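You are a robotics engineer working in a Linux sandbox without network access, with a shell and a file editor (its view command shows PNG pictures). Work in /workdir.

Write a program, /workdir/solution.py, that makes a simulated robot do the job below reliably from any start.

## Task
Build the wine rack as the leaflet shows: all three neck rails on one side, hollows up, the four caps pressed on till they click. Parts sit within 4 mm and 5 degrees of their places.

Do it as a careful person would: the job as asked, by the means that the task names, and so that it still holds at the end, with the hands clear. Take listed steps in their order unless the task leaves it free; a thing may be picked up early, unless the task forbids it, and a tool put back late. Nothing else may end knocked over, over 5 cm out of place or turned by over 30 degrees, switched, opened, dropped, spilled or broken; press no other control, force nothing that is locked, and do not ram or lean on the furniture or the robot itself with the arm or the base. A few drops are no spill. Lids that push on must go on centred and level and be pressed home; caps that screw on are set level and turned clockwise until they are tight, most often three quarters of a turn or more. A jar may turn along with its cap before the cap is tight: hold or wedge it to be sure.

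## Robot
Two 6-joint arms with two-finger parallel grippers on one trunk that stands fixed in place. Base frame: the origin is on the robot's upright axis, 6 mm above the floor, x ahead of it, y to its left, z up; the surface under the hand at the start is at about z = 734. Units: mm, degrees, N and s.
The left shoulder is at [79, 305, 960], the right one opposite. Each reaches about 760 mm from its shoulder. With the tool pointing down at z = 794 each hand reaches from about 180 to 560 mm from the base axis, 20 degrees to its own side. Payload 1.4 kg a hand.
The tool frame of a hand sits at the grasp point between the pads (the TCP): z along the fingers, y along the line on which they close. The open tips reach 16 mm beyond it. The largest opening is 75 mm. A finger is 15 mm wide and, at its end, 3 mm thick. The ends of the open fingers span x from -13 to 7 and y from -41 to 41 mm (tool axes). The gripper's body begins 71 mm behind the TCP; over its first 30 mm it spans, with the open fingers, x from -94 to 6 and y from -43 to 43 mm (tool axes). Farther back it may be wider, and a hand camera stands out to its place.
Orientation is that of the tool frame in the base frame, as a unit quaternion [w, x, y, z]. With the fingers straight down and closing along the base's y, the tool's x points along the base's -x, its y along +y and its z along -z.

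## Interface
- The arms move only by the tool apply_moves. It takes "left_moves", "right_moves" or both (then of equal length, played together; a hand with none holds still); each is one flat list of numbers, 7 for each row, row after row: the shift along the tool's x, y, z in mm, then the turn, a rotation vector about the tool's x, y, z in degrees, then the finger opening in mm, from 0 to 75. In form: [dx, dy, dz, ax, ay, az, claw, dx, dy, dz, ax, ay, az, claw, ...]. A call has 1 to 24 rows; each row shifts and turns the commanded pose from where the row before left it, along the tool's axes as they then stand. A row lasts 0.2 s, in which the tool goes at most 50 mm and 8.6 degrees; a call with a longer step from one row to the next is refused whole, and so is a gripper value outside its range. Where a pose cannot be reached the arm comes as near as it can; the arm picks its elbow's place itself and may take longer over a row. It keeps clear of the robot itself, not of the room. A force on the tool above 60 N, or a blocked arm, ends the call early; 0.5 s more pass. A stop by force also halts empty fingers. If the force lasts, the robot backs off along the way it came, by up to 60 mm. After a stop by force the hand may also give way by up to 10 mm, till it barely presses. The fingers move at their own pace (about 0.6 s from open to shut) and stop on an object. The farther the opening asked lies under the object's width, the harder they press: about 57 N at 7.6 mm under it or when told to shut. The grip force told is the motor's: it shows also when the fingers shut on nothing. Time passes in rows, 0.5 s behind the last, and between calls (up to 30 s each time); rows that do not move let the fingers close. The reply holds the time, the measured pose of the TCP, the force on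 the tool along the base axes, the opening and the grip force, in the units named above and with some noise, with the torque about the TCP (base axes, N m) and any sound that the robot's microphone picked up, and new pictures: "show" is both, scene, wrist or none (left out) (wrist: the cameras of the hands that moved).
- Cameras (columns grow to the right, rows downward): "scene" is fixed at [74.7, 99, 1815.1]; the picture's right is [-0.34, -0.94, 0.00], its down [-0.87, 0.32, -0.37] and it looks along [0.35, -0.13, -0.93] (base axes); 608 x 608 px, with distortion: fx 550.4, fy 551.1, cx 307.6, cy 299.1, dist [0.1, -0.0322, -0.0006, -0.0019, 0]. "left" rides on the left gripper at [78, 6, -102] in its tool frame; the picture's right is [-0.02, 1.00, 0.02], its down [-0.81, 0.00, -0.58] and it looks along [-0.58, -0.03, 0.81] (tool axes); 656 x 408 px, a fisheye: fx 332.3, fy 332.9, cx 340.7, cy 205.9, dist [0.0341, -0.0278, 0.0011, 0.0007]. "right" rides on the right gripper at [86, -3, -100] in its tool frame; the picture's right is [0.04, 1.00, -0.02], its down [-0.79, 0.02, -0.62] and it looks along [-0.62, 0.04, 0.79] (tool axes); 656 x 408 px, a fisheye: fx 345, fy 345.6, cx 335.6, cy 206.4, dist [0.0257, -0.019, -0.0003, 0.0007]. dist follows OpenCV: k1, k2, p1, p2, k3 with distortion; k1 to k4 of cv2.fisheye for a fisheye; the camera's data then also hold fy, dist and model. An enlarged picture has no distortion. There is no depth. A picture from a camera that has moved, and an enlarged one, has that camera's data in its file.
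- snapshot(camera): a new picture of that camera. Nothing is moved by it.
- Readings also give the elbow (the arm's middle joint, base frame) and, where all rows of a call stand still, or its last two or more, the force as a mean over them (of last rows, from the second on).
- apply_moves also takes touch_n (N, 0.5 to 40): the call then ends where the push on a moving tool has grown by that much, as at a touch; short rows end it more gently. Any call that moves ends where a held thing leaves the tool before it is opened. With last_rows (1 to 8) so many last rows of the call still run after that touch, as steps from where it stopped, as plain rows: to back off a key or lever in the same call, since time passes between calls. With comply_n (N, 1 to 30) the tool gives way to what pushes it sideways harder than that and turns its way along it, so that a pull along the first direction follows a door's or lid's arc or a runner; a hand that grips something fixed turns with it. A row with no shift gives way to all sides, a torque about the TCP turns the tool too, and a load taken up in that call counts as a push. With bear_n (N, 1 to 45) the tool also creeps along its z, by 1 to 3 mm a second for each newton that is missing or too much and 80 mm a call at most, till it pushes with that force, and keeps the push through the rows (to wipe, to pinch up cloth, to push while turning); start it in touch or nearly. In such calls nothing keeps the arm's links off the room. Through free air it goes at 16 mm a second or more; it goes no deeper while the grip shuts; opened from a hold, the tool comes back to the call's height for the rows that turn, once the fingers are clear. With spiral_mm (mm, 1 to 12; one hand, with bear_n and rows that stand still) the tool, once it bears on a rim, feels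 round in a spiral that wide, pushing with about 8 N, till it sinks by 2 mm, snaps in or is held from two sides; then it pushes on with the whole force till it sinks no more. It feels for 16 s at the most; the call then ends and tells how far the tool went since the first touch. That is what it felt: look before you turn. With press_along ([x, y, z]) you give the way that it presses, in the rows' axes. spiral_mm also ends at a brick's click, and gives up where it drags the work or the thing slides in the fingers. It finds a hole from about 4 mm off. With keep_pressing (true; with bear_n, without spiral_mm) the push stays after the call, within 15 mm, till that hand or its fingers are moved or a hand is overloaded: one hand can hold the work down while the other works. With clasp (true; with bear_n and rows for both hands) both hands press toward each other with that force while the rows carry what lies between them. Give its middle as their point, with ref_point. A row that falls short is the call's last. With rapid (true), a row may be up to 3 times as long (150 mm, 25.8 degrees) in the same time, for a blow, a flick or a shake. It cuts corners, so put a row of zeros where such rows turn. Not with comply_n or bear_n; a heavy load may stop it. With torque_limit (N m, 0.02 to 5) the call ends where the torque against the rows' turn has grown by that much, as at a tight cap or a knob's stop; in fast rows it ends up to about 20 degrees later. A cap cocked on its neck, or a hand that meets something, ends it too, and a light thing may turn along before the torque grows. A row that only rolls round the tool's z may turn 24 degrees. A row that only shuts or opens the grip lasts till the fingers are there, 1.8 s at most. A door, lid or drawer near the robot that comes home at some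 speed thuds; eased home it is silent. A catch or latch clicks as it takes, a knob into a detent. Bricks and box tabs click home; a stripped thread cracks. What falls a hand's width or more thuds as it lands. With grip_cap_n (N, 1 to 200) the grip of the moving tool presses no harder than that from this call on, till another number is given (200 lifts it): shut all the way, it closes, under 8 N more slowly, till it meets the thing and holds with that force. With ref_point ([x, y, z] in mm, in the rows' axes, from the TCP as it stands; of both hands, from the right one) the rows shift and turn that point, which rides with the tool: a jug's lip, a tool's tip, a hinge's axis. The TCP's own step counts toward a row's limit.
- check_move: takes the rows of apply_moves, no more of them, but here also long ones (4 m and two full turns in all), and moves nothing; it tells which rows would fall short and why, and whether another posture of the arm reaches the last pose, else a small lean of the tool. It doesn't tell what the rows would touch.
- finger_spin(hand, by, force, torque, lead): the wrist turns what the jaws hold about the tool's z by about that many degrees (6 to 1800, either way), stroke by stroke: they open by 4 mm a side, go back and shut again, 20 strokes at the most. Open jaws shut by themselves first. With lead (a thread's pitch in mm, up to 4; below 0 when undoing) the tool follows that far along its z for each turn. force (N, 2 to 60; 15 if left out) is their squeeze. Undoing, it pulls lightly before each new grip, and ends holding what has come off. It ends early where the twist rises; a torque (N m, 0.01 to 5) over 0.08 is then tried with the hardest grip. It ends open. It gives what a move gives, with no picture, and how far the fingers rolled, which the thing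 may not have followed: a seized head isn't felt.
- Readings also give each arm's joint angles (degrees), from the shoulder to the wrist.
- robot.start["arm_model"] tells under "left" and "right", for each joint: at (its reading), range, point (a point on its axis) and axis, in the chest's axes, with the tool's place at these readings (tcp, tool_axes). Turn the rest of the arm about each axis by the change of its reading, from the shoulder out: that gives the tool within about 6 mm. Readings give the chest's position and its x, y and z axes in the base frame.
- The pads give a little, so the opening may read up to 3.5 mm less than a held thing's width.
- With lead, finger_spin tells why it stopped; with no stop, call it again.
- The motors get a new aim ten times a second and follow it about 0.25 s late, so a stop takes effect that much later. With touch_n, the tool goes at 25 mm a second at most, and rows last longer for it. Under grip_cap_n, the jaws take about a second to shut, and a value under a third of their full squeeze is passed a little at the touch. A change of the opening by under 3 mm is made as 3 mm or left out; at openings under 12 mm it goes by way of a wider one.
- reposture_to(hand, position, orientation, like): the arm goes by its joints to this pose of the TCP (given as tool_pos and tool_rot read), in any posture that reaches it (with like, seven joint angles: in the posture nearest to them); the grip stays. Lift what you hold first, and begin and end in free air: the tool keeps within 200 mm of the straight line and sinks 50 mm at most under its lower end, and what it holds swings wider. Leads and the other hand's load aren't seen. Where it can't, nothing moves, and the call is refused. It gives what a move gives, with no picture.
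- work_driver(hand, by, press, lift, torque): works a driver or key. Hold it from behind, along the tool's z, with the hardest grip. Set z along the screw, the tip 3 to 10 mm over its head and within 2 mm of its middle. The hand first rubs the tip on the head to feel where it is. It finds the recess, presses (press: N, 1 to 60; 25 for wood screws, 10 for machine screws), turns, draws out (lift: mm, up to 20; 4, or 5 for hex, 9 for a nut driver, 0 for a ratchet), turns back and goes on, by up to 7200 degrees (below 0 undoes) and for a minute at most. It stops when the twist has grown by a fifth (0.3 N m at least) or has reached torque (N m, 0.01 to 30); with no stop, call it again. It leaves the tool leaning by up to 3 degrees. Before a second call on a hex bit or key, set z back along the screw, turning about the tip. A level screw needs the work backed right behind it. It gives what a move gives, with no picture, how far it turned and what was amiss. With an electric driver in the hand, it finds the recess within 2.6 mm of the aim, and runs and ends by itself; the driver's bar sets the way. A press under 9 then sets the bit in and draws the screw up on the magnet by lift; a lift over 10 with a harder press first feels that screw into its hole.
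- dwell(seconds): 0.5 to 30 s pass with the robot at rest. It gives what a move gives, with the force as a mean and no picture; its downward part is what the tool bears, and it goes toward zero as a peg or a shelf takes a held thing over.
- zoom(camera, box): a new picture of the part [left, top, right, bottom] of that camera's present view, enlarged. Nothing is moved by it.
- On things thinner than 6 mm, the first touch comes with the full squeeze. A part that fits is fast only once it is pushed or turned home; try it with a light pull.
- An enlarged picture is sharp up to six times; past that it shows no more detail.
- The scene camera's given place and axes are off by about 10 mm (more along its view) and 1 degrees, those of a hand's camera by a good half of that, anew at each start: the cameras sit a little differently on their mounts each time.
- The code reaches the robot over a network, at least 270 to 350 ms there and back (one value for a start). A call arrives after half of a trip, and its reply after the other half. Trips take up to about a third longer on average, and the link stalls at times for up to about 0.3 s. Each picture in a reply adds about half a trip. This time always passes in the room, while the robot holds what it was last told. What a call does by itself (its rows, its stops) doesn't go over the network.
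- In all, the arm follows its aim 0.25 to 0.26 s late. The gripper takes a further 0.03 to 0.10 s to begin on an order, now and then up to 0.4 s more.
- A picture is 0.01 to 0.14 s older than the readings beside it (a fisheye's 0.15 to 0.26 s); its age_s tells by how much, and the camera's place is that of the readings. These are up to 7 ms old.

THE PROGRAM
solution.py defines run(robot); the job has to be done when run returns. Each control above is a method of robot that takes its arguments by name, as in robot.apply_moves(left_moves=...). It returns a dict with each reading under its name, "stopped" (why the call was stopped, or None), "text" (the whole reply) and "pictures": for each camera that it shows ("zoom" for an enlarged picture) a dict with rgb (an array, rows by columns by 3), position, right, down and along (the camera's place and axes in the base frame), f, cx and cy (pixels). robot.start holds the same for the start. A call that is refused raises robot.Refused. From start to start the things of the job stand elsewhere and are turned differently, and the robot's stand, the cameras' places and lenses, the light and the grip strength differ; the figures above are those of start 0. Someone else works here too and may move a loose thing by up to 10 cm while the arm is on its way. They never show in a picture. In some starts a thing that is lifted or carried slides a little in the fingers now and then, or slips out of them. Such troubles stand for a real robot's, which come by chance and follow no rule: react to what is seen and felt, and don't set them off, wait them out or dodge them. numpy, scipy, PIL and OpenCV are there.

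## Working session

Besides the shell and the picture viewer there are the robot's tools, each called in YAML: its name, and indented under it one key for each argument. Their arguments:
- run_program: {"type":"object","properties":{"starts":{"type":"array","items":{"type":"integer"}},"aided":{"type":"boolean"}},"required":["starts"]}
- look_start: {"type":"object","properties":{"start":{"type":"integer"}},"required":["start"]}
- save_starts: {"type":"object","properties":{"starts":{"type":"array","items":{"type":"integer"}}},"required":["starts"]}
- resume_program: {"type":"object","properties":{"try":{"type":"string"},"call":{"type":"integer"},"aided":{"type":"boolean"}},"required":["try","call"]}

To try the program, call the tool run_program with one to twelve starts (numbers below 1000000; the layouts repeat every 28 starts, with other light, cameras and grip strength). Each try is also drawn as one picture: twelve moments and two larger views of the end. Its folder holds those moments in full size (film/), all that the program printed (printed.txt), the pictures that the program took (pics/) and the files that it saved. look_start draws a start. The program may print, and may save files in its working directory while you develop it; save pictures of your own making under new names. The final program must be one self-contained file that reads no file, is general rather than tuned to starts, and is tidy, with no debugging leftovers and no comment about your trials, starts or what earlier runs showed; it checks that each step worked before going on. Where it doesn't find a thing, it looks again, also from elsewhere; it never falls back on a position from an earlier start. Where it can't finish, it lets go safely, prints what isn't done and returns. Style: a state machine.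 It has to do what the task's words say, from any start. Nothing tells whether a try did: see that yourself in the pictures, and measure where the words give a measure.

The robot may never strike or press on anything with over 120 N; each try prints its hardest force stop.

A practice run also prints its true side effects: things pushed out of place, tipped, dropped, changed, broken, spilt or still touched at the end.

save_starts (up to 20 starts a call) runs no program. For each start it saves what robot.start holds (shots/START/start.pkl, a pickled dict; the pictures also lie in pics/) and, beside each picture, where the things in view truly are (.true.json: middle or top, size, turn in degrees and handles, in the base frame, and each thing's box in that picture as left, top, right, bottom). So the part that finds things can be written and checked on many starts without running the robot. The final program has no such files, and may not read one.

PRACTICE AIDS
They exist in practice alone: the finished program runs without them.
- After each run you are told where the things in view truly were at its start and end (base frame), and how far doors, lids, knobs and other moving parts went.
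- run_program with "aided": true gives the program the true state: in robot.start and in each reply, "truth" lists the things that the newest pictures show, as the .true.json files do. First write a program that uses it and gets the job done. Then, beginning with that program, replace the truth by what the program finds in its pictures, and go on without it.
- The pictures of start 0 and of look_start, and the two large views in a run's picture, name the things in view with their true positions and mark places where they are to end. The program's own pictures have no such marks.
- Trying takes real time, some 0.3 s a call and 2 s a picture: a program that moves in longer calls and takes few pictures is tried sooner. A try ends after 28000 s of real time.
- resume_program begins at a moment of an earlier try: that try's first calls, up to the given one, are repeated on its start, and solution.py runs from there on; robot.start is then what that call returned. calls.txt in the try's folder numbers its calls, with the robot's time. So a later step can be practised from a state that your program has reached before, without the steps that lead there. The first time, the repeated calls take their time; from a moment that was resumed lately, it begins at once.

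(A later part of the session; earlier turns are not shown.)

```bash
cd /workdir; cat src/50_find.py src/70_arms.py
```

```text
# ---------------------------------------------------------------- finding the parts

CELL = 3.
MAP = np.stack(np.meshgrid(np.arange(60, 1020, CELL), np.arange(-690, 900, CELL), indexing='ij'), -1)
HOLDER_HEIGHT = 8.                          # of the plate that the uprights come on


def table_redness(views):
    """The redness under which one camera shows the table, its least red large area."""
    counts, bins = np.histogram(np.concatenate([view.redness()[view.open] for view in views]), 150, (-1.2, .3))
    counts = ndimage.gaussian_filter1d(counts.astype(float), 3)
    peaks = (counts == ndimage.maximum_filter1d(counts, 15)) & (counts > .15 * counts.max())
    return bins[np.argmax(peaks)] + .13


def cover_map(world, views, height):
    """For each cell: 0 where bare table shows, 1 where only unknown things do, NaN where nothing does."""
    points = np.dstack([MAP, np.full(MAP.shape[:2], world.table + height)]).astype(np.float32)
    shown = [view.lookup(view.open * (1 + view.bare.astype(np.uint8)), view.project(points)) for view in views]
    cover = np.where(np.max(shown, 0) == 2, 0, np.nan).astype(np.float32)
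    cover[MAP[..., 0] < SHELF.high[0] + 20] = np.nan
    for value, code in ((0, 2), (1, 1)):
        for view, codes in zip(views, shown):
            ask = np.isnan(cover) & (codes == code)
            ask[ask] = ~world.hidden(view.pose[:3, 3], points[ask])
            cover[ask] = value
    return cover


def on_map(values, points):
    i = np.clip((points[..., :2] - MAP[0, 0]) / CELL + .5, 0, np.array(values.shape) - 1).astype(int)
    return values[i[..., 0], i[..., 1]]


def distance_to(cells):
    """Signed distance of each cell from a region of the map."""
    outer, inner = (cv2.distanceTransform(c.astype(np.uint8), cv2.DIST_L2, 5) for c in (~cells, cells))
    return CELL * np.clip(outer - inner, -1e3, 1e3)


def box_mean(image, length, width, yaw):
    """The mean of a map over a turned rectangle round each cell."""
    n = int(np.hypot(length, width) / 2 / CELL)
    offsets = CELL * np.stack(np.mgrid[-n:n + 1, -n:n + 1], -1) @ turn('z', yaw)[:2, :2]
    kernel = (np.abs(offsets) <= (length / 2, width / 2)).all(-1).astype(np.float32)
    return cv2.filter2D(image, -1, kernel / kernel.sum())


def footprint(cover, size, yaw, rim):
    """For each cell: the cover inside a rectangle of this size, and in a band round it."""
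    inner, tight, wide = (box_mean(cover, *(size + extra), yaw) for extra in (-rim, rim, 3 * rim))
    share = float(np.prod(size + rim) / np.prod(size + 3 * rim))
    return inner, (wide - share * tight) / (1 - share)


def edge_score(kind, poses, scale, views, pieces, smeared):
    """For each pose of a part: how much of its outline lies on edges of the pictures."""
    edges = SHAPES[kind].edges
    found = expected = 0
    for view in views:
        in_camera = inv(view.pose) @ poses
        eyes = -(in_camera[:, None, :3, 3] @ in_camera[:, :3, :3])[:, 0] / scale
        shown, bounding = visible_pieces(edges, eyes, view.focal[0])
        sums = np.cumsum(shown * (.5 + .5 * bounding) * norm(edges[:, 1]))
        ends = sums[len(edges) - 1::len(edges)]
        lengths = np.diff(ends, prepend=0)
        picks = np.searchsorted(sums, ends[:, None] - lengths[:, None] * (np.arange(pieces) + .5) / pieces)
        middle, step = (edges[:, k][picks % len(edges)] * scale for k in (0, 1))
        uv = view.pixels(carry(in_camera, middle))
        direction = view.pixels(carry(in_camera, middle + unit(step))) - uv
        weight = view.lookup(view.open, uv) * norm(direction) / pieces
        found += (weight * view.edge_support(uv, direction, smeared)).sum(1)
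        expected += weight.sum(1)
    return found / (expected + .1)


def climb(world, kind, pose, views):
    """Nudges a pose on the table to where its outline fits best. Gives the score and the pose."""
    for width in (5, 2, 1.2, .7, .35):
        x, y, yaw = np.c_[np.zeros(3), width * world.random.normal(size=(3, 40))]
        if width > 2 and kind not in ROUND:
            (x, y), yaw = 2 * x * pose[:2, :1], 0
        tries = shift(*pose[:2, 3]) @ shift(x, y) @ turn('z', yaw / 2) @ shift(*-pose[:2, 3]) @ pose
        score = edge_score(kind, tries, world.scale, views, 100, width > 1.5)
        pose = tries[score.argmax()]
    return score.max(), pose


def guess_base(world, view):
    """The large rectangle with bare table round it that is most like the base: score and pose."""
    yaws = np.arange(0, 180, 6)
    cover = np.nan_to_num(cover_map(world, [view], BOARD), nan=.55)
    prints = (footprint(cover, SHAPES['base'].size[:2] * world.scale, yaw, 24) for yaw in yaws)
    score = np.array([2 * inside[::2, ::2] - around[::2, ::2] - 1 for inside, around in prints])
    k, i, j = np.unravel_index(np.argsort(-score, axis=None)[:1500], score.shape)
    poses = shift(*MAP[2 * i, 2 * j].T, world.table) @ turn('z', yaws[k])
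    score = score[k, i, j] + in_batches(lambda some: edge_score('base', some, world.scale, [view], 80, True), poses, 200)
    return score.max(), poses[score.argmax()]


def search(world, kinds, views, cover, lift=0.):
    """Yields (score, pose, kind) for parts of these kinds on the covered cells, the clearest first."""
    size = SHAPES[kinds[0]].size[:2] * world.scale
    yaws = np.arange(0, 180, 180 if kinds[0] in ROUND else 3)
    cover, places = np.nan_to_num(cover, nan=.8), []
    for yaw in yaws:
        inside, around = footprint(cover, size, yaw, 8)
        fit = (inside > .88) & ((around < .85) | (lift > 0))
        places.append(np.c_[MAP[fit], np.full(fit.sum(), yaw), around[fit] + world.random.random(fit.sum())])
    places = np.concatenate(places)
    x, y, yaw, _ = places[np.argsort(places[:, 3])[:20000]].T
    poses = shift(x, y, world.table + lift) @ turn('z', yaw)
    poses = poses[world.distance(poses[:, :3, 3] + 10 * Z, world.resting()) > 7]
    score = in_batches(lambda some: edge_score(kinds[0], some, world.scale, views, 24, True), poses, 400)
    while len(poses):
        best = score.argmax()
        fit = max(((*climb(world, kind, poses[best], views), kind) for kind in kinds), key=lambda f: f[0])
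        yield fit
        apart = (np.abs(carry(inv(fit[1]), poses[:, :3, 3])[:, :2]) > .9 * size).any(1)
        apart[best] = False
        poses, score = poses[apart], score[apart]


class Room:
    """Distance maps of what is not a part: the table's rim, the uprights' holder, tall things, the wall."""

    def __init__(self, cover, uprights):
        regions, _ = ndimage.label(distance_to(cover == 0) < -8)
        sizes = np.bincount(regions.ravel())
        bare = MAP[(regions > 0) & (sizes[regions] > .05 * sizes[1:].max())]
        corners = cv2.boxPoints(cv2.minAreaRect(bare.astype(np.float32)))
        middles = (corners + np.roll(corners, 1, 0)) / 2
        normals = unit(middles - corners.mean(0))
        beyond = MAP @ normals.T - (middles * normals).sum(1) - 8
        self.rim = -beyond.max(-1)
        large = distance_to(distance_to((cover == 1) & (self.rim > 0)) < -33) < 38
        cells = np.zeros(cover.shape, bool)
        for place in uprights:
            cells |= norm(MAP - place[:2]) < 75
        self.holder = distance_to(ndimage.binary_opening(cells & (cover != 0) & (self.rim > 0), np.ones((15, 15))))
        self.tall = distance_to(large & (cover != 0) & ~cells)
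        self.wall = -beyond[..., normals[:, 1].argmax()]


def calibrate_cameras(world, views):
    """Fits the fingers in the mean of each camera's pictures, where all else is washed out."""
    for side in SIDES:
        own = [view for view in views if view.side == side]
        mean = copy.copy(own[0])
        mean.rgb, mean.gap = np.mean([view.rgb for view in own], 0), np.mean([view.gap for view in own])
        world.mounts[side] = inv(mean.reading) @ mean.pose
        world.observe(mean)
        for view in own:
            view.mask_hand(world.mount(side))
        world.table_redness[side] = table_redness(own)
        for view in own:
            world.prepare(view)


def find_base(world, views):
    """Finds the base with each hand's camera, and by it the errors of both arms. None if it doesn't show."""
    twins = []
    for side in SIDES:
        world.parts.clear()
        guesses = sorted(((*guess_base(world, view), view) for view in views if view.side == side),
                         key=lambda guess: -guess[0])
        twins.append(world.add('base', guesses[0][1], 25 * ON_TABLE))
        for doubt, (_, _, view) in itertools.product((12, 4), guesses):
            world.observe(view, doubt)
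    world.fuse(*twins)
    for side in SIDES:
        length, share = np.transpose([world.observe(view)[twins[1]] for view in views if view.side == side])
        if length @ share <= .6 * length.sum():
            return None
    return twins[1]


def lacking(world, kinds):
    return sum(KIT[kind] for kind in kinds) - sum(part.kind in kinds for part in world.parts)


def find_parts(world, views, known_room=None):
    """Adds the parts of the kit that are still lacking and show in the views. Gives the room round them."""
    for kinds in (RAILS, ('upright',), ('side tie',), ('cap',), ()):
        cover = cover_map(world, views, 4)
        room = known_room or Room(cover, [world.pose(part)[:3, 3] for part in world.parts if part.kind == 'upright'])
        if not lacking(world, kinds):
            continue
        lift = HOLDER_HEIGHT * (kinds == ('upright',))
        cover[(room.rim < -10) | (room.tall < 5) & (kinds[0] in ('side tie', 'cap'))] = 0
        if lift:
            cover *= cover_map(world, views, SLEEVE)
        fits = itertools.islice(search(world, kinds, views, cover, lift), lacking(world, kinds) + 3)
        for score, pose, kind in sorted(fits, key=lambda fit: -fit[0]):
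            if score > .42 and lacking(world, (kind,)):
                world.add(kind, pose, 1.5 * ON_TABLE + np.array([0, 0, 1, .4, .4, 0]) * (lift > 0))
    return room
# ---------------------------------------------------------------- driving the arms

JOINT_GIVE = np.array([.2, .21, .27, 3.5, 3.5, 3.5])    # degrees for each N m


class Trouble(Exception):
    """A step did not go as planned."""


def miss(a, b):
    """How far two poses are apart: mm, with a degree counting as two."""
    return norm(untwist(inv(a) @ b) * (1, 1, 1, 2, 2, 2))


class Arms:
    """Sends rows to the robot, and keeps track of what each hand was told and what it reads."""

    def __init__(self, robot, world):
        self.robot, self.world, self.reply = robot, world, robot.start
        self.command = dict(world.readings)
        self.opening = {side: 75. for side in SIDES}
        self.clicks = 0

    def gap(self, side):
        return self.reply[side + '_finger_gap']

    def force(self, side):
        return np.array(self.reply.get(side + '_mean force', self.reply[side + '_force']))

    def send(self, paths, rest=2, **options):
        """Leads the command of each given hand through its poses, one to a row."""
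        rows = {}
        for side, poses in paths.items():
            poses = [self.command[side], *poses]
            steps = [untwist(inv(a) @ b) for a, b in zip(poses, poses[1:])] + [np.zeros(6)] * rest
            rows[side] = np.c_[steps, np.full(len(steps), self.opening[side])]
            self.command[side] = poses[-1]
        for chunk in np.array_split(np.arange(len(steps)), -(-len(steps) // 24)):
            self.reply = self.robot.apply_moves(
                **{side + '_moves': rows[side][chunk].ravel().tolist() for side in rows}, **options)
            for side in SIDES:
                self.world.moved(side, read_pose(self.reply, side))
            self.clicks += 'click' in self.reply['text']
            why = self.reply['stopped'] or ('out of reach' in self.reply['text'] and 'a pose was out of reach')
            if why:
                self.command.update({side: self.world.readings[side] for side in paths})
                raise Trouble(why)

    def reading_at(self, side, poses):
        """What a tool reads when it truly is at these poses."""
        q = self.world.joints(side, poses)
        if not np.isfinite(q).all():
            raise Trouble('a pose is out of reach')
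        return links_at(side, q)[6]

    def follow(self, side, postures):
        """Takes the joints through these postures, halting briefly at each."""
        rows = []
        for a, b in zip(postures, postures[1:]):
            n = int(max(np.abs(b - a) @ JOINT_TRAVEL / 32, np.abs(b - a).sum() / 8)) + 2
            rows += [*np.linspace(a, b, n + 1)[1:], b]
        poses = links_at(side, np.array(rows))[6]
        self.send({side: [*between(self.command[side], poses[0], 40), *poses[1:]]})

    def move(self, side, goal, step=10):
        """Moves a hand's command by what is left to the goal, in rows of this step."""
        left = inv(self.world.readings[side]) @ self.reading_at(side, goal)
        self.send({side: between(self.command[side], self.command[side] @ left, step)})

    def steer(self, side, goal, tolerance=1.2):
        """Moves again and again, as the joints' friction leaves each move a little short."""
        for _ in range(5):
            if miss(self.world.hand(side), goal) > tolerance:
                self.move(side, goal)

    def bear_down(self, side, newtons):
        """Adds to a hand's push, straight down: each joint is aimed ahead by as much as it will give."""
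        reading = self.world.readings[side]
        points, axes = joint_axes(self.world.links(side, joints_for(side, reading)))
        levers = np.cross(axes, self.world.hand(side)[:3, 3] - points)[:, 2] / 1000
        aim = links_at(side, joints_for(side, self.command[side]) - JOINT_GIVE * levers * newtons)[6]
        self.send({side: between(self.command[side], aim, 3)}, rest=3)

    def relax(self, *sides):
        """Tells the hands to stay where they are, so that they stop pushing."""
        for side in sides:
            self.send({side: between(self.command[side], self.world.readings[side], 5)})

    def set_fingers(self, opening, *sides):
        if any(abs(self.opening[side] - opening) > 1 for side in sides):
            self.opening.update(dict.fromkeys(sides, float(opening)))
            self.send({side: [] for side in sides}, rest=4)

    def view(self, side):
        """What the hand's camera shows, once the arm is at rest."""
        self.send({side: []}, show='wrist')
        return View(side, self.reply['pictures'][side], self.reply)
```

```bash
cd /workdir; cat src/60_plan.py
```

```text
# ---------------------------------------------------------------- planning

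HOVER = 11.     # between a held part and what it is about to meet
DETOUR = 16.    # the cost of putting a part down and taking it anew
NEVER = 1e3     # the cost of what can't be done

# How each kind is held: the height of the pinch on the part, the part's width there,
# how far from the fingertips the pinch lies, and the height at which the pinched sides end.
HOLDS = {'neck rail': (20, 22, 13, 34), 'bottle rail': (20, 22, 13, 34), 'upright': (92, 12, 13, 126),
         'side tie': (7, 22, 6, 12), 'cap': (9, 26, 7, 19), 'base': (48, 12, 13, 74)}
BY_PEG = {'upright': 145, 'base': 55}   # kinds held by a peg, and the headroom that they need


def opening_for(kind, scale):
    return HOLDS[kind][1] * scale + 16


def lean_of(grip):
    return np.degrees(np.abs(np.arcsin(grip[..., 2, 1])))


def backed_off(tools, distance, upward):
    return shift(z=distance) @ tools if upward else tools @ shift(z=-distance)


def grips_for(kind, scale, awkward=False):
    """Poses of the tool in a part's frame, and what each costs. Awkward ones serve only to fetch it."""
    height, width, depth, top = HOLDS[kind] * np.array([scale, scale, 1, scale])
    tilts, leans, places = np.arange(-35, 41, 5), [0], [0, -45, 45] if kind in BARS else [0]
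    if kind in BY_PEG:
        tilts = np.arange(-35, 61, 5)
    elif awkward:
        tilts, leans = np.arange(-45, 51, 5), np.arange(-40, 41, 4 if kind == 'cap' else 8)
        places = [0] if kind == 'cap' else (SHAPES[kind].size[0] / 2 - 35) * np.array([0, -1, 1])
    tilt, lean, along = grid(tilts, leans, places)
    height = height - 7 * (kind in RAILS) * (np.abs(along) == 45)     # under a hollow
    grips = (shift(along * scale, 0, height) @ turn('x', lean) @ tool_pose(0, 0, 0, 0, tilt)
             @ shift(.36 * depth - .5, 0, depth - FINGER[0, 0]))
    tip = carry(grips, finger_corners(1, 0)[0, :2])[..., 2].min(1)
    slope = np.tan(np.radians(np.abs(lean)))
    lift = np.maximum(0, np.maximum(2.5, 1 + (width / 2 + 5) * slope) - tip)
    grips = shift(0, -lift * np.sign(lean) * slope, lift) @ grips
    cost = ((tilt - 10) / 30) ** 2 + np.abs(lean) / 2 + np.abs(along) / 20
    pinches = tip + lift + width / 2 * slope < top - 3
    return grips[pinches], cost[pinches]


def squared(kind, grip):
    """The grip as it becomes when the closing pads have pushed the part square between them."""
    across = unit(grip[:3, 1] * (kind not in BARS, 1, 0))
    grip = grip.copy()
    grip[:3, :3] = Rotation.align_vectors(across, grip[:3, 1])[0].as_matrix() @ grip[:3, :3]
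    return shift(*-(grip[:3, 3] @ across) * across) @ grip


def turns_of(kind):
    """The turns about its upright axis that leave a part, or a peg of the base, the same to the fingers."""
    return turn('z', np.arange(0, 360, 180 if kind in BARS else 20))


def hand_balls(gap, mount):
    """Balls that fill the fingers, the gripper and the camera: x, y, z and radius in the tool frame."""
    balls = [(x, y, -86, 17) for x in (-78, -55, -32, -10) for y in (-28, 0, 28)]
    balls += [(-44, 0, z, 33) for z in (-115, -140, -166)]
    balls += [(*carry(mount, (0, 0, -10)), 21), (45, 0, -125, 16), (10, 0, -125, 16)]
    for z in (14.5, 9, 2, -6, -15, -26, -39, -56):
        front, rear, thick = (np.interp(-z, -FINGER[:, 0], FINGER[:, k]) for k in (1, 2, 3))
        balls += [(x, sign * (gap + thick) / 2, z, thick / 2)
                  for x in np.linspace(front - thick / 3, rear + thick / 2, 3 + (z < -10)) for sign in (-1, 1)]
    return np.array(balls)


def part_balls(kind, scale):
    """Balls that fill a part, in its own frame."""
    size = SHAPES[kind].size * scale
    radius = min(size) / 2
    x, y, z = grid(*(np.linspace(radius, length - radius, round(length / 20)) - length / 2 for length in size))
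    return np.c_[x, y, z + size[2] / 2, np.full(len(x), max(radius, 11))]


@dataclass
class Errand:
    """One hand takes a part to its seat, or to a spot on the table on the way there."""
    cost: float
    side: str
    part: Part
    grip: np.ndarray    # the tool in the part's frame
    turn: np.ndarray    # the part in the frame of the seat or the spot
    seat: Seat
    spot: np.ndarray = None

    def __lt__(self, other):
        return self.cost < other.cost


@dataclass
class Slide:
    """Both hands slide the base through the poses of a sweep, once the blockers are out of its way."""
    sweep: np.ndarray
    blockers: list
    grips: dict


class Planner:
    """Finds grips, spots and ways that the arms can reach without touching anything."""

    def __init__(self, world, room, steps):
        self.world, self.room, self.steps = world, room, steps
        self.seats, self.slide = sum(steps, []), None

    def body(self, side, q, gap):
        """The middles and radii of balls that fill an arm at the postures q: as it truly is, and as it reads."""
        balls = {6: hand_balls(gap, self.world.mount(side)), **ARM_BALLS}
        points = [np.concatenate([carry(links[k], np.array(own)[:, :3]) for k, own in balls.items()], 1)
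                  for links in (self.world.links(side, q), links_at(side, q))]
        return np.array(points), np.concatenate(list(balls.values()))[:, 3]

    @staticmethod
    def apart(one, other):
        """The gap between two arms' bodies, judged by their large balls and their fingertips."""
        (a, r), (b, s) = ((points[..., (radii > 15) | (radii < 2), :], radii[(radii > 15) | (radii < 2)])
                          for points, radii in (one, other))
        squares = (a ** 2).sum(3)[..., None] + (b ** 2).sum(3)[..., None, :] - 2 * a @ np.swapaxes(b, 2, 3)
        return (np.sqrt(squares) - r[:, None] - s).min((0, 2, 3))

    def clearance(self, side, postures, gap, things, held=None):
        """For each posture: the least room round the arm. Fingertips may come close to the table."""
        world, room, other = self.world, self.room, OTHER[side]
        other = self.body(other, joints_for(other, world.readings[other])[None], 40)
        load = part_balls(held.kind, world.scale) if held else np.zeros((0, 4))
        hold = inv(world.grip(held)) if held else np.eye(4)

        def from_trunk(points, radii):
            pedestals = np.min([pedestal.distance(points) for pedestal in PEDESTALS], 0) + NEVER * (radii > 40)
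            return np.minimum(SHELF.distance(points - SHELF_PLACE), pedestals)

        def least_room(q):
            (points, as_read), radii = body = self.body(side, q, gap)
            allowed = np.minimum((from_trunk(as_read, radii) - radii).min(1) - 10, self.apart(body, other) - 22)
            points = np.concatenate([points, carry(world.links(side, q)[6] @ hold, load[:, :3])], 1)
            radii, height = np.r_[radii, load[:, 3]], points[..., 2] - world.table
            distance = np.min([world.distance(points, things), from_trunk(points, radii), on_map(room.wall, points),
                               height + 12 * (radii < 4), np.maximum(on_map(room.holder, points), height - 35),
                               on_map(room.tall, points) + np.minimum(.2 * height, 25)], 0)
            return np.minimum((distance - radii).min(1), allowed)

        return in_batches(least_room, postures, 400)

    def strain(self, side, tools, lift):
        """The joints at each tool pose and on the way up or back from it, and the cost of nearing their limits."""
        q = self.world.joints(side, backed_off(tools[..., None, :, :], np.array([0, .3, 1]) * (lift or 50), lift))
        room = joint_room(q).min(-1)
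        cost = (np.maximum(0, 14 - room) / 8) ** 2 + (q[..., 0, 4] / 40) ** 2 + (q[..., 0, 5] / 120) ** 2
        return q, np.where(room > 2, cost, NEVER)

    def access(self, side, kind, poses, grips, things, lift=None):
        """For each pose of a part and each grip: the cost of getting there, and the part's best turn."""
        turns = turns_of(kind)
        q, cost = self.strain(side, poses[:, None, None] @ turns @ grips[:, None], lift or BY_PEG.get(kind))
        reached = cost < NEVER
        room = self.clearance(side, q[reached].reshape(-1, 6), opening_for(kind, self.world.scale), things)
        room = room.reshape(-1, 3).min(1)
        cost[reached] += np.where(room > 2, (np.maximum(0, 14 - room) / 6) ** 2, NEVER)
        return cost.min(2), turns[cost.argmin(2)]

    def seat_pose(self, seat):
        """Where a seat is, or will be once the base has been slid."""
        base = self.slide.sweep[-1] if self.slide else self.world.pose(self.world.parts[0])
        return base @ scaled(seat.anchor, self.world.scale)

    def seat_lift(self, seat):
        return seat.depth * self.world.scale + HOVER

    def rack(self, seats):
        """The things that will fill these seats."""
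        return [(seat.kind, self.seat_pose(seat)) for seat in seats]

    def open_seats(self):
        """The empty seats of the first step that isn't done."""
        return next(filter(None, ([seat for seat in step if not seat.part] for step in self.steps)), [])

    def surroundings(self, seat):
        """What will stand about when the step of this seat begins."""
        if seat in self.open_seats() and not self.slide:
            return self.world.resting()
        earlier = itertools.takewhile(lambda step: seat not in step, self.steps)
        return self.rack([Seat('base', np.eye(4), 0), *itertools.chain(*earlier)])

    def placing(self, side, seat, grips, ghosts=()):
        poses, things = self.seat_pose(seat)[None], self.surroundings(seat) + list(ghosts)
        cost, turns = self.access(side, seat.kind, poses, grips, things, self.seat_lift(seat))
        return cost[0], turns[0]

    def picking(self, side, part, grips, things):
        """The cost of each grip on a part, stirred up by chance once the part has given trouble."""
        cost, turns = self.access(side, part.kind, self.world.pose(part)[None], grips, things)
        return cost[0] + self.world.random.uniform(0, 3 * part.troubles, len(grips)), turns[0]

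    def direct(self, parts, seats):
        """For each of these like seats of one step, and each part: the best errand straight from one to the other."""
        grips, price = grips_for(seats[0].kind, self.world.scale)
        things, errands = self.surroundings(seats[0]) + self.rack(seats), {}
        for side in SIDES:
            places = {seat: self.placing(side, seat, grips) for seat in seats}
            for part in parts:
                pick, starts = self.picking(side, part, grips, things)
                for seat, (place, ends) in places.items():
                    cost = pick + place + price
                    i = cost.argmin()
                    errands.setdefault((seat, part), []).append(
                        Errand(cost[i], side, part, starts[i] @ grips[i], ends[i] @ inv(starts[i]), seat))
        return [[min(errands[seat, part]) for part in parts] for seat in seats]

    def spots(self, part):
        """Poses on the table that are free for a part, with a cost for being cramped."""
        world = self.world
        things = world.resting(but=part) + self.rack(seat for seat in self.seats if not seat.part)
        things += [('base', pose) for pose in (self.slide.sweep if self.slide else ())]
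        x, y, yaw = world.random.uniform((200, -480, 0), (600, 620, 180), (8000, 3)).T
        poses = shift(x, y, world.table) @ turn('z', yaw)
        points = carry(poses, part_balls(part.kind, world.scale)[:, :3])
        room = np.min([world.distance(points, things), on_map(self.room.rim, points) + 5]
                      + [on_map(values, points) - 10 for values in (self.room.holder, self.room.tall)], 0).min(1)
        some = np.flatnonzero(room > 26)[:120 if part.kind in ROUND else 500]
        return poses[some], np.maximum(0, 50 - room[some]) / 10

    def detour(self, part, seat):
        """The best errand to a spot that brings a part nearer to going into its seat; None if there is none."""
        kind, world, errands = part.kind, self.world, []
        things, (spots, cramped) = world.resting(but=part), self.spots(part)
        grips, price = grips_for(kind, world.scale)
        later, now = {}, {}
        for side in SIDES:
            place = price + self.placing(side, seat, grips)[0]
            fit = np.argsort(place)[:3]
            later[side], now[side] = ((self.access(side, kind, spots, grips[fit], about)[0] + place[fit]).min(1) + cramped
                                      for about in (things + self.surroundings(seat), things))
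        for side, other in itertools.permutations(SIDES) if len(spots) else ():
            onward = np.min([*later.values(), now[other] + DETOUR], 0)
            if part.holder == 'table':
                grips, price = grips_for(kind, world.scale, awkward=True)
                pick, starts = self.picking(side, part, grips, things)
                holds = [(pick[i] + price[i], starts[i] @ grips[i]) for i in np.argsort(pick + price)[:6] if pick[i] < NEVER]
            else:
                holds = [(0, world.grip(part))] * (part.holder == side)
            for cost, grip in holds:
                put, ends = self.access(side, kind, spots, (grip if part.holder == side else squared(kind, grip))[None], things)
                i = (put[:, 0] + onward).argmin()
                errands.append(Errand(cost + put[i, 0] + onward[i], side, part, grip, ends[i, 0], seat, spots[i]))
        return min((errand for errand in errands if errand.cost < NEVER), default=None)

    def clear_away(self, part):
        return self.detour(part, next(seat for seat in self.seats if seat.kind == part.kind and not seat.part))

    def share_out(self):
        """Allots the loose parts to the empty seats, those near the rack to the early ones. Gives the direct errands."""
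        world, errands = self.world, []
        for kind in SHAPES:
            parts = [part for part in world.parts[1:] if part.holder == 'table' and part.kind == kind]
            steps = filter(None, ([seat for seat in step if seat.kind == kind and not seat.part] for step in self.steps))
            table = [row for seats in steps for row in self.direct(parts, seats)]
            if parts and table:
                cost = [[min(errand.cost, DETOUR) + norm((world.pose(errand.part) - self.seat_pose(errand.seat))[:2, 3])
                         / (100 + errand.seat.anchor[2, 3]) for errand in row] for row in table]
                errands += [table[i][j] for i, j in zip(*linear_sum_assignment(cost))]
        return errands

    def next_errand(self):
        """What to do next; None if nothing can be done. Detours come first, as the growing rack blocks them."""
        errands, seats = self.share_out(), self.open_seats()
        for errand in errands:
            if errand.cost > DETOUR and (detour := self.detour(errand.part, errand.seat)) and detour < errand:
                return detour

        def hemmed_in(errand):
            grips, others = grips_for(errand.seat.kind, self.world.scale)[0], self.rack(set(seats) - {errand.seat})
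            return self.placing(errand.side, errand.seat, grips, others)[0].min()

        return max((errand for errand in errands if errand.seat in seats and errand.cost < NEVER), key=hemmed_in, default=None)

    def stand_cost(self, bases):
        """How hard the top seats are to reach for each pose of the base, with a little for changing hands."""
        cost, steps, scale = np.zeros(len(bases)), self.steps, self.world.scale
        for k, seat in ((k, seat) for k in (-2, -3, -1) for seat in steps[k]):
            grips, price = grips_for(seat.kind, self.world.scale)
            tools = (scaled(seat.anchor, scale) @ turns_of(seat.kind)[:, None] @ grips).reshape(-1, 4, 4)
            costs, below = [], [(lower.kind, scaled(lower.anchor, scale)) for lower in sum(steps[:k], [])]
            for side in SIDES:
                balls = hand_balls(40, self.world.mount(side))
                room = self.world.distance(carry(tools, balls[:, :3]), below)
                fit = np.flatnonzero((room - balls[:, 3]).min(1) > 5)
                fit = fit[np.resize(grips[:, 0, 2] > .15, len(tools))[fit] | (seat.kind in BARS)][::-2]
                extra = np.resize(price, len(tools))[fit] + ((side == 'left') != (seat.kind in RAILS))
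                costs.append(in_batches(
                    lambda some: (self.strain(side, some[:, None] @ tools[fit], self.seat_lift(seat))[1] + extra).min(1),
                    bases[cost < NEVER], 100))
            cost[cost < NEVER] += np.min(costs, 0)
        return cost

    def plan_slide(self):
        """Settles where the base should stand to have all seats in reach, and how to get it there."""
        world, room, start = self.world, self.room, self.world.pose(self.world.parts[0])
        plan = np.transpose(grid(np.linspace(-.5, .5, 7), np.linspace(-.5, .5, 5), [0])) * SHAPES['base'].size

        def sweeps_of(moves):
            x, y, yaw = np.moveaxis(np.linspace(0, moves, 7, axis=1), 2, 0)
            return shift(x, y) @ start @ turn('z', yaw)

        def effort(moves):
            points = carry(sweeps_of(moves)[:, 1:], plan * world.scale)
            free = np.minimum(on_map(room.holder, points), on_map(room.tall, points)).min(2) > np.linspace(6, 25, 6)
            overhang = np.maximum(0, -on_map(room.rim, points[:, -1]).min(1))
            possible = free.all(1) & (overhang < 35) & (points[:, -1, :, 0].min(1) > 195)
            return np.where(possible, 4 + overhang / 8 + norm(moves * (.01, .01, .04)), NEVER)

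        moves = world.random.uniform((290, -100, -50), (470, 330, 50), (16000, 3)) - (*start[:2, 3], 0)
        cost = in_batches(effort, moves, 1000)
        moves[0] = cost[0] = 0
        sweeps, cost = sweeps_of(moves[cost < NEVER][:1500]), cost[cost < NEVER][:1500]
        met = np.array([SHAPES['base'].solids[0].distance(
            carry(inv(sweeps[:, 1:]) @ world.pose(part), part_balls(part.kind, world.scale)[:, :3]) / world.scale
        ).min((1, 2)) < 21 for part in world.parts[1:]])
        met[:, 0] = False
        cost += 3 * met.sum(0) + self.stand_cost(sweeps[:, -1])
        for i in itertools.takewhile(lambda i: i > 0 and cost[i] < NEVER, np.argsort(cost)[:40]):
            blockers = list(itertools.compress(world.parts[1:], met[:, i]))
            things = [(part.kind, world.pose(part)) for part in world.parts[1:] if part not in blockers]
            self.slide = Slide(sweeps[i], blockers, self.two_hands(sweeps[i, ::2], things))
            if self.slide.grips and all(map(self.clear_away, blockers)):
                return
        self.slide = None

    def two_hands(self, sweep, things):
        """For each hand a grip on a peg of the base that serves all along the sweep; None if there is none."""
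        grips, price = (values[7::2] for values in grips_for('base', self.world.scale))
        pegs = shift(*np.transpose(CORNERS) * self.world.scale)
        grips = (pegs[:, None, None] @ turns_of('base')[:, None] @ grips).reshape(-1, 4, 4)
        options = []
        for side in SIDES:
            q, cost = self.strain(side, sweep @ grips[:, None], BY_PEG['base'])
            cost = cost.max(1) + np.resize(price, len(cost))
            for i, pose in enumerate(sweep):
                fit = np.flatnonzero(cost < NEVER)
                cost[fit] += NEVER * (self.clearance(side, q[fit, i, 0], 40, things + [('base', pose)]) < 10)
            options.append([(cost[i], grips[i], self.body(side, q[i, :, ::2].reshape(-1, 6), 40))
                            for i in np.flatnonzero(cost < NEVER)])
        for left, right in sorted(itertools.product(*options), key=lambda pair: pair[0][0] + pair[1][0])[:3000]:
            if self.apart(left[2], right[2]).min() > 30:
                return {'left': left[1], 'right': right[1]}
        return None

    def way(self, side, goal, gap, held=None):
        """Postures between which the joints can go straight, from here to a pose of the tool."""
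        world, things = self.world, self.world.resting()
        ends = np.array([world.hand(side), goal])
        steps = shift(z=np.arange(0, 250, 30))[:, None]
        aside = shift(*world.random.uniform((-90, -90, 0), (90, 90, 70), (40, 3)).T)[:, None]
        raised = world.joints(side, np.r_[steps @ ends, ends @ inv(steps[1:4]), aside @ ends])
        if not np.isfinite(raised[0]).all():
            raise Trouble('a pose is out of reach')
        radius, z, tilt, share, roll = world.random.uniform((150, 830, 0, -.2, -.3), (500, 1150, 60, 1.2, 1.3), (150, 5)).T
        extra = joints_for(side, tool_pose(FOOT[side][0] + radius, FOOT[side][1], z, 0, tilt))
        extra[:, [0, 5]] = raised[0, 0, [0, 5]] + np.c_[share, roll] * (raised[0, 1] - raised[0, 0])[[0, 5]]
        nodes = np.r_[raised.reshape(-1, 6)[2:], extra]
        nodes = np.r_[raised[0], nodes[joint_room(nodes) > 1]]
        tight = np.minimum(self.clearance(side, raised[0], gap, things, held) - 1.5, 6)

        def free(q):
            away = np.maximum(0, norm((q[:, None] - raised[0]) * JOINT_TRAVEL) - 90)
            return self.clearance(side, q, gap, things, held) > np.minimum((tight + .15 * away).min(1), 20)

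        nodes = nodes[free(nodes) | (np.arange(len(nodes)) < 2)]
        lengths = norm((nodes[:, None] - nodes) * JOINT_TRAVEL) + 30
        checked = set()
        for _ in range(2000):
            before = dijkstra(lengths, indices=1, return_predecessors=True)[1]
            if before[0] < 0:
                break
            path = [0]
            while path[-1] != 1:
                path.append(before[path[-1]])
            for i, j in set(zip(path, path[1:])) - checked:
                checked.add((i, j))
                if not free(np.linspace(nodes[i], nodes[j], int(lengths[i, j] / 12) + 1)[1:-1]).all():
                    lengths[i, j] = lengths[j, i] = np.inf
            if np.isfinite(lengths[path[:-1], path[1:]]).all():
                return nodes[path]
        raise Trouble('there is no clear way for the arm')
```

```bash
cd /workdir; cat src/80_job.py
```

```text
# ---------------------------------------------------------------- the job

# Poses from which the left hand overlooks the table: x, y, z, yaw, tilt.
SURVEY = [(260, 330, 985, 0, 0), (250, 360, 985, 60, 0), (350, 350, 980, 70, 0), (400, 340, 970, 0, 3),
          (420, 150, 980, -25, 12), (280, 130, 985, -20, 0), (340, 150, 980, -90, 0), (300, 340, 980, -80, 0)]
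LOOKOUTS = {side: [tool_pose(*np.multiply(pose, (1, sign, 1, sign, 1))) for pose in SURVEY]
            for side, sign in SIDES.items()}
PARKED = {'left': tool_pose(178, 399, 1000, 40), 'right': tool_pose(110, -445, 1000, -70)}
MAX_TROUBLES = 12       # since the last part went in
HARDEST_PRESS = 50


def flat(pose, z):
    """The pose laid level at this height."""
    return shift(*pose[:2, 3], z) @ turn('z', heading(pose))


class Job:
    """The state machine. Each state is a method that does its step, checks it and gives the next state."""

    def __init__(self, robot):
        self.world = World({side: read_pose(robot.start, side) for side in SIDES})
        self.arms = Arms(robot, self.world)
        self.steps = leaflet()
        self.seats = sum(self.steps, [])
        self.planner = self.base = self.errand = None
        self.last_seen = np.zeros(3)
        self.troubles, self.rack_astray = 0, False

    def run(self, state):
        while state:
            try:
                state = state()
            except (Trouble, self.arms.robot.Refused) as trouble:
                print(f'Trouble: {trouble}.')
                self.troubles += 1
                if state == self.give_up:
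                    state = self.report
                else:
                    state = self.recover if self.troubles < MAX_TROUBLES and self.planner else self.give_up

    # ------------------------------------------------------------ helpers

    def look(self, side, part):
        """Takes a picture and fits the world to it. Tells whether the part and the rack show where they should."""
        view = self.arms.view(side)
        self.world.prepare(view)
        shares = self.world.track(view, [part, self.base])
        self.rack_astray = shares[1] < .5
        return shares[0] > .55

    def travel(self, side, goal, held=None):
        self.arms.follow(side, self.planner.way(side, goal, self.arms.gap(side), held))

    def park(self, side):
        if miss(self.world.readings[side], PARKED[side]) > 20:
            self.travel(side, self.world.hand_frame(side, PARKED[side])[0])

    def reach_for(self, side, part, grip):
        """Brings the open hand before a part. Tells whether it is still there."""
        self.arms.set_fingers(opening_for(part.kind, self.world.scale), side)
        self.travel(side, backed_off(self.world.pose(part) @ grip, 50, part.kind in BY_PEG))
        return self.look(side, part) > .55 - .05 * part.troubles

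    def straddle(self, side, part, grip):
        """Brings the fingers to either side of a part; leaning ones close in first, to stay off the table."""
        tool, lean = self.world.pose(part) @ grip, lean_of(grip)
        for distance, tolerance in ((50, 4), (30, 2), (5, 2)):
            self.arms.steer(side, backed_off(tool, distance, part.kind in BY_PEG), tolerance)
        if lean > 1:
            _, width, _, top = np.multiply(HOLDS[part.kind], self.world.scale)
            self.arms.set_fingers(width + 4 + top * lean / 100, side)
        self.arms.steer(side, tool)

    def goal(self):
        """The pose in which the errand leaves its part."""
        errand = self.errand
        return (self.planner.seat_pose(errand.seat) if errand.spot is None else errand.spot) @ errand.turn

    def over_goal(self, height):
        """The pose of the hand that holds the part so high over its goal."""
        return shift(z=height) @ self.goal() @ self.world.grip(self.errand.part)

    def height(self):
        return self.world.pose(self.errand.part)[2, 3] - self.goal()[2, 3]

    def holding(self):
        return self.arms.gap(self.errand.side) > .7 * HOLDS[self.errand.part.kind][1]

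    def lose(self, part):
        """Lets go of a part that is not where it should be, and forgets its place."""
        self.arms.set_fingers(opening_for(part.kind, self.world.scale), self.errand.side)
        self.last_seen = self.world.pose(part)[:3, 3]
        self.world.parts.remove(part)
        return self.choose

    # ------------------------------------------------------------ states

    def survey(self):
        arms, world, views = self.arms, self.world, []
        arms.send({'right': between(arms.command['right'], PARKED['right'], 40)})
        for side in SIDES:
            for pose in LOOKOUTS[side]:
                arms.send({side: between(arms.command[side], pose, 40)})
                views.append(arms.view(side))
            for pose in (LOOKOUTS[side][0], PARKED[side]):
                arms.send({side: between(arms.command[side], pose, 40)})
        readings = dict(world.readings)
        calibrate_cameras(world, views)
        self.base = find_base(world, views)
        if not self.base:
            raise Trouble('the base does not show')
        self.planner = Planner(world, find_parts(world, views), self.steps)
        for view in views:
            world.observe(view)
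        for side in SIDES:
            world.moved(side, readings[side])
        self.planner.plan_slide()
        return self.choose

    def choose(self):
        planner, self.errand = self.planner, None
        if not planner.open_seats():
            return self.finish
        if self.rack_astray or lacking(self.world, KIT):
            return self.search
        if planner.slide and not planner.slide.blockers:
            return self.slide_base
        self.errand = planner.clear_away(planner.slide.blockers[0]) if planner.slide else planner.next_errand()
        if not self.errand:
            raise Trouble('no part can be brought to its place')
        return self.reach

    def slide_base(self):
        arms, world, base, slide = self.arms, self.world, self.base, self.planner.slide
        self.park('right')
        for side in SIDES:
            if not self.reach_for(side, base, slide.grips[side]) or miss(world.pose(base), slide.sweep[0]) > 25:
                raise Trouble('the base is not where it was')
            self.straddle(side, base, slide.grips[side])
        arms.set_fingers(0, *SIDES)
        if min(map(arms.gap, SIDES)) < PEG_RADIUS:
            raise Trouble('the fingers missed a peg of the base')
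        poses = np.array(between(world.pose(base), flat(slide.sweep[-1], world.table), 8))
        arms.send({side: arms.reading_at(side, poses @ slide.grips[side]) for side in SIDES})
        arms.relax(*SIDES)
        arms.set_fingers(opening_for('base', world.scale), *SIDES)
        world.lay(base, poses[-1], 6 * ON_TABLE)
        self.planner.slide = None
        for side in SIDES:
            arms.move(side, shift(z=50) @ world.hand(side))
            self.look(side, base)
        self.park('right')
        return self.choose

    def reach(self):
        side, part = self.errand.side, self.errand.part
        planned = self.world.pose(part)
        self.park(OTHER[side])
        if not self.reach_for(side, part, self.errand.grip):
            return self.lose(part)
        return self.choose if self.rack_astray or norm((self.world.pose(part) - planned)[:3, 3]) > 8 else self.grasp

    def grasp(self):
        arms, world, side, part, grip = self.arms, self.world, self.errand.side, self.errand.part, self.errand.grip
        self.straddle(side, part, grip)
        arms.set_fingers(0, side)
        if not self.holding():
            raise Trouble(f'the fingers missed the {part.kind}')
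        down = world.hand(side)
        world.attach(part, side, inv(squared(part.kind, inv(world.pose(part)) @ down)))
        world.loosen(part, np.array([1, .3, 1, .5, 1, .5]) + lean_of(grip) / 10, down)
        arms.move(side, shift(z=HOVER) @ down, 6)
        if not self.look(side, part):
            arms.move(side, down, 3)
            return self.lose(part)
        if part.kind in BY_PEG:
            arms.move(side, shift(z=40) @ down, 6)
        return self.carry

    def carry(self):
        errand, planner = self.errand, self.planner
        self.travel(errand.side, self.over_goal(planner.seat_lift(errand.seat) if errand.spot is None else HOVER), errand.part)
        if not self.look(errand.side, errand.part) or self.rack_astray and errand.spot is None:
            raise Trouble(f'the {errand.part.kind} or the rack does not show where it should')
        return self.insert if errand.spot is None else self.set_down

    def set_down(self):
        side = self.errand.side
        self.arms.steer(side, self.over_goal(5))
        self.arms.move(side, self.over_goal(-1.5), 3)
        return self.release

    def insert(self):
        arms, world, side, part, seat = self.arms, self.world, self.errand.side, self.errand.part, self.errand.seat
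        top = seat.depth * world.scale
        arms.steer(side, self.over_goal(top + 7), 3)
        arms.steer(side, self.over_goal(top + 3), 1.5)
        if not self.look(side, part) or self.rack_astray:
            raise Trouble(f'the {seat.kind} does not show over its place')
        arms.steer(side, self.over_goal(top + 2))
        lag = inv(world.readings[side]) @ arms.command[side]
        for height in np.linspace(top - 7, -2, round(top / 12) + (seat.kind != 'cap')):
            goal = arms.reading_at(side, self.over_goal(height)) @ lag
            arms.send({side: between(arms.command[side], goal, 3)})
            if self.height() > min(height + 8, top - 3) and arms.force(side)[2] > 7:
                raise Trouble(f'the {seat.kind} does not go on')
        return self.press if seat.kind == 'cap' else self.release

    def press(self):
        arms, side = self.arms, self.errand.side
        clicks, eased = arms.clicks, arms.command[side]
        for _ in range(16):
            if arms.clicks == clicks and norm(arms.force(side)) < HARDEST_PRESS and self.height() > -25:
                arms.bear_down(side, 4)
        arms.send({side: between(arms.command[side], eased, 5)})
        if arms.clicks == clicks:
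            raise Trouble('the cap did not click')
        return self.release

    def release(self):
        arms, world, side, part, seat = self.arms, self.world, self.errand.side, self.errand.part, self.errand.seat
        seated = self.errand.spot is None
        if seated and not (self.look(side, part) and norm((world.pose(part) - self.goal())[:3, 3]) < 3.5) and part.kind != 'cap':
            raise Trouble(f'the {part.kind} is not in its place')
        arms.relax(side)
        arms.set_fingers(max(arms.gap(side) + 8, opening_for(part.kind, world.scale)), side)
        if seated:
            world.attach(part, self.base, seat.anchor @ self.errand.turn)
            world.loosen(part, (.3, .3, 1, .2, .2, .1))
        else:
            world.lay(part, flat(world.pose(part), world.table), 2 * ON_TABLE)
        arms.move(side, backed_off(world.hand(side), 25, seated or part.kind in BY_PEG))
        if not self.look(side, part):
            return self.lose(part)
        if seated:
            seat.part, self.troubles = part, 0
        elif self.planner.slide:
            self.planner.slide.blockers.pop(0)
        return self.choose

    def recover(self):
        arms, world, errand = self.arms, self.world, self.errand
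        arms.relax(*SIDES)
        if not errand:
            for side in SIDES:
                if arms.opening[side] == 0:
                    arms.set_fingers(opening_for('base', world.scale), side)
                    self.rack_astray = True
            if not any(seat.part for seat in self.seats):
                self.planner.plan_slide()
            return self.choose
        side, part = errand.side, errand.part
        part.troubles += 1
        if part.holder == side and self.holding():
            if norm((world.pose(part) - self.goal())[:2, 3]) < 15 and errand.spot is None:
                arms.move(side, shift(z=self.planner.seat_lift(errand.seat) - self.height()) @ world.hand(side), 4)
            self.look(side, part)
            if part.troubles % 3 == 0:
                self.errand = self.planner.detour(part, errand.seat) or errand
            return self.carry
        return self.lose(part) if arms.opening[side] == 0 or part.holder != 'table' else self.choose

    def search(self):
        """Looks for the parts that are lacking, first from above where one was last seen."""
        world, views = self.world, []
        lookouts = [(side, pose) for side in SIDES for pose in LOOKOUTS[side]]
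        if self.rack_astray:
            self.troubles += 20
            raise Trouble('the rack is astray')
        for side, pose in sorted(lookouts, key=lambda lookout: norm((carry(lookout[1], (-100, 0, 240)) - self.last_seen)[:2]))[:6]:
            try:
                self.park(OTHER[side])
                self.travel(side, pose)
            except Trouble:
                continue
            self.arms.set_fingers(75, side)
            views.append(self.arms.view(side))
            world.prepare(views[-1])
            world.observe(views[-1])
            if len(views) > 1:
                find_parts(world, views, self.planner.room)
            if not lacking(world, KIT):
                if self.planner.slide:
                    self.planner.plan_slide()
                return self.choose
        self.troubles += 20
        raise Trouble('a part is not to be seen')

    def finish(self):
        for side in SIDES:
            self.park(side)
        return self.report

    def give_up(self):
        return self.report

    def report(self):
        empty = Counter(seat.kind for seat in self.seats if not seat.part)
        print('Not fitted: ' + ', '.join(f'{n} x {kind}' for kind, n in empty.items()) if empty else 'The rack is built.')


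def run(robot):
    job = Job(robot)
    job.run(job.survey)
```

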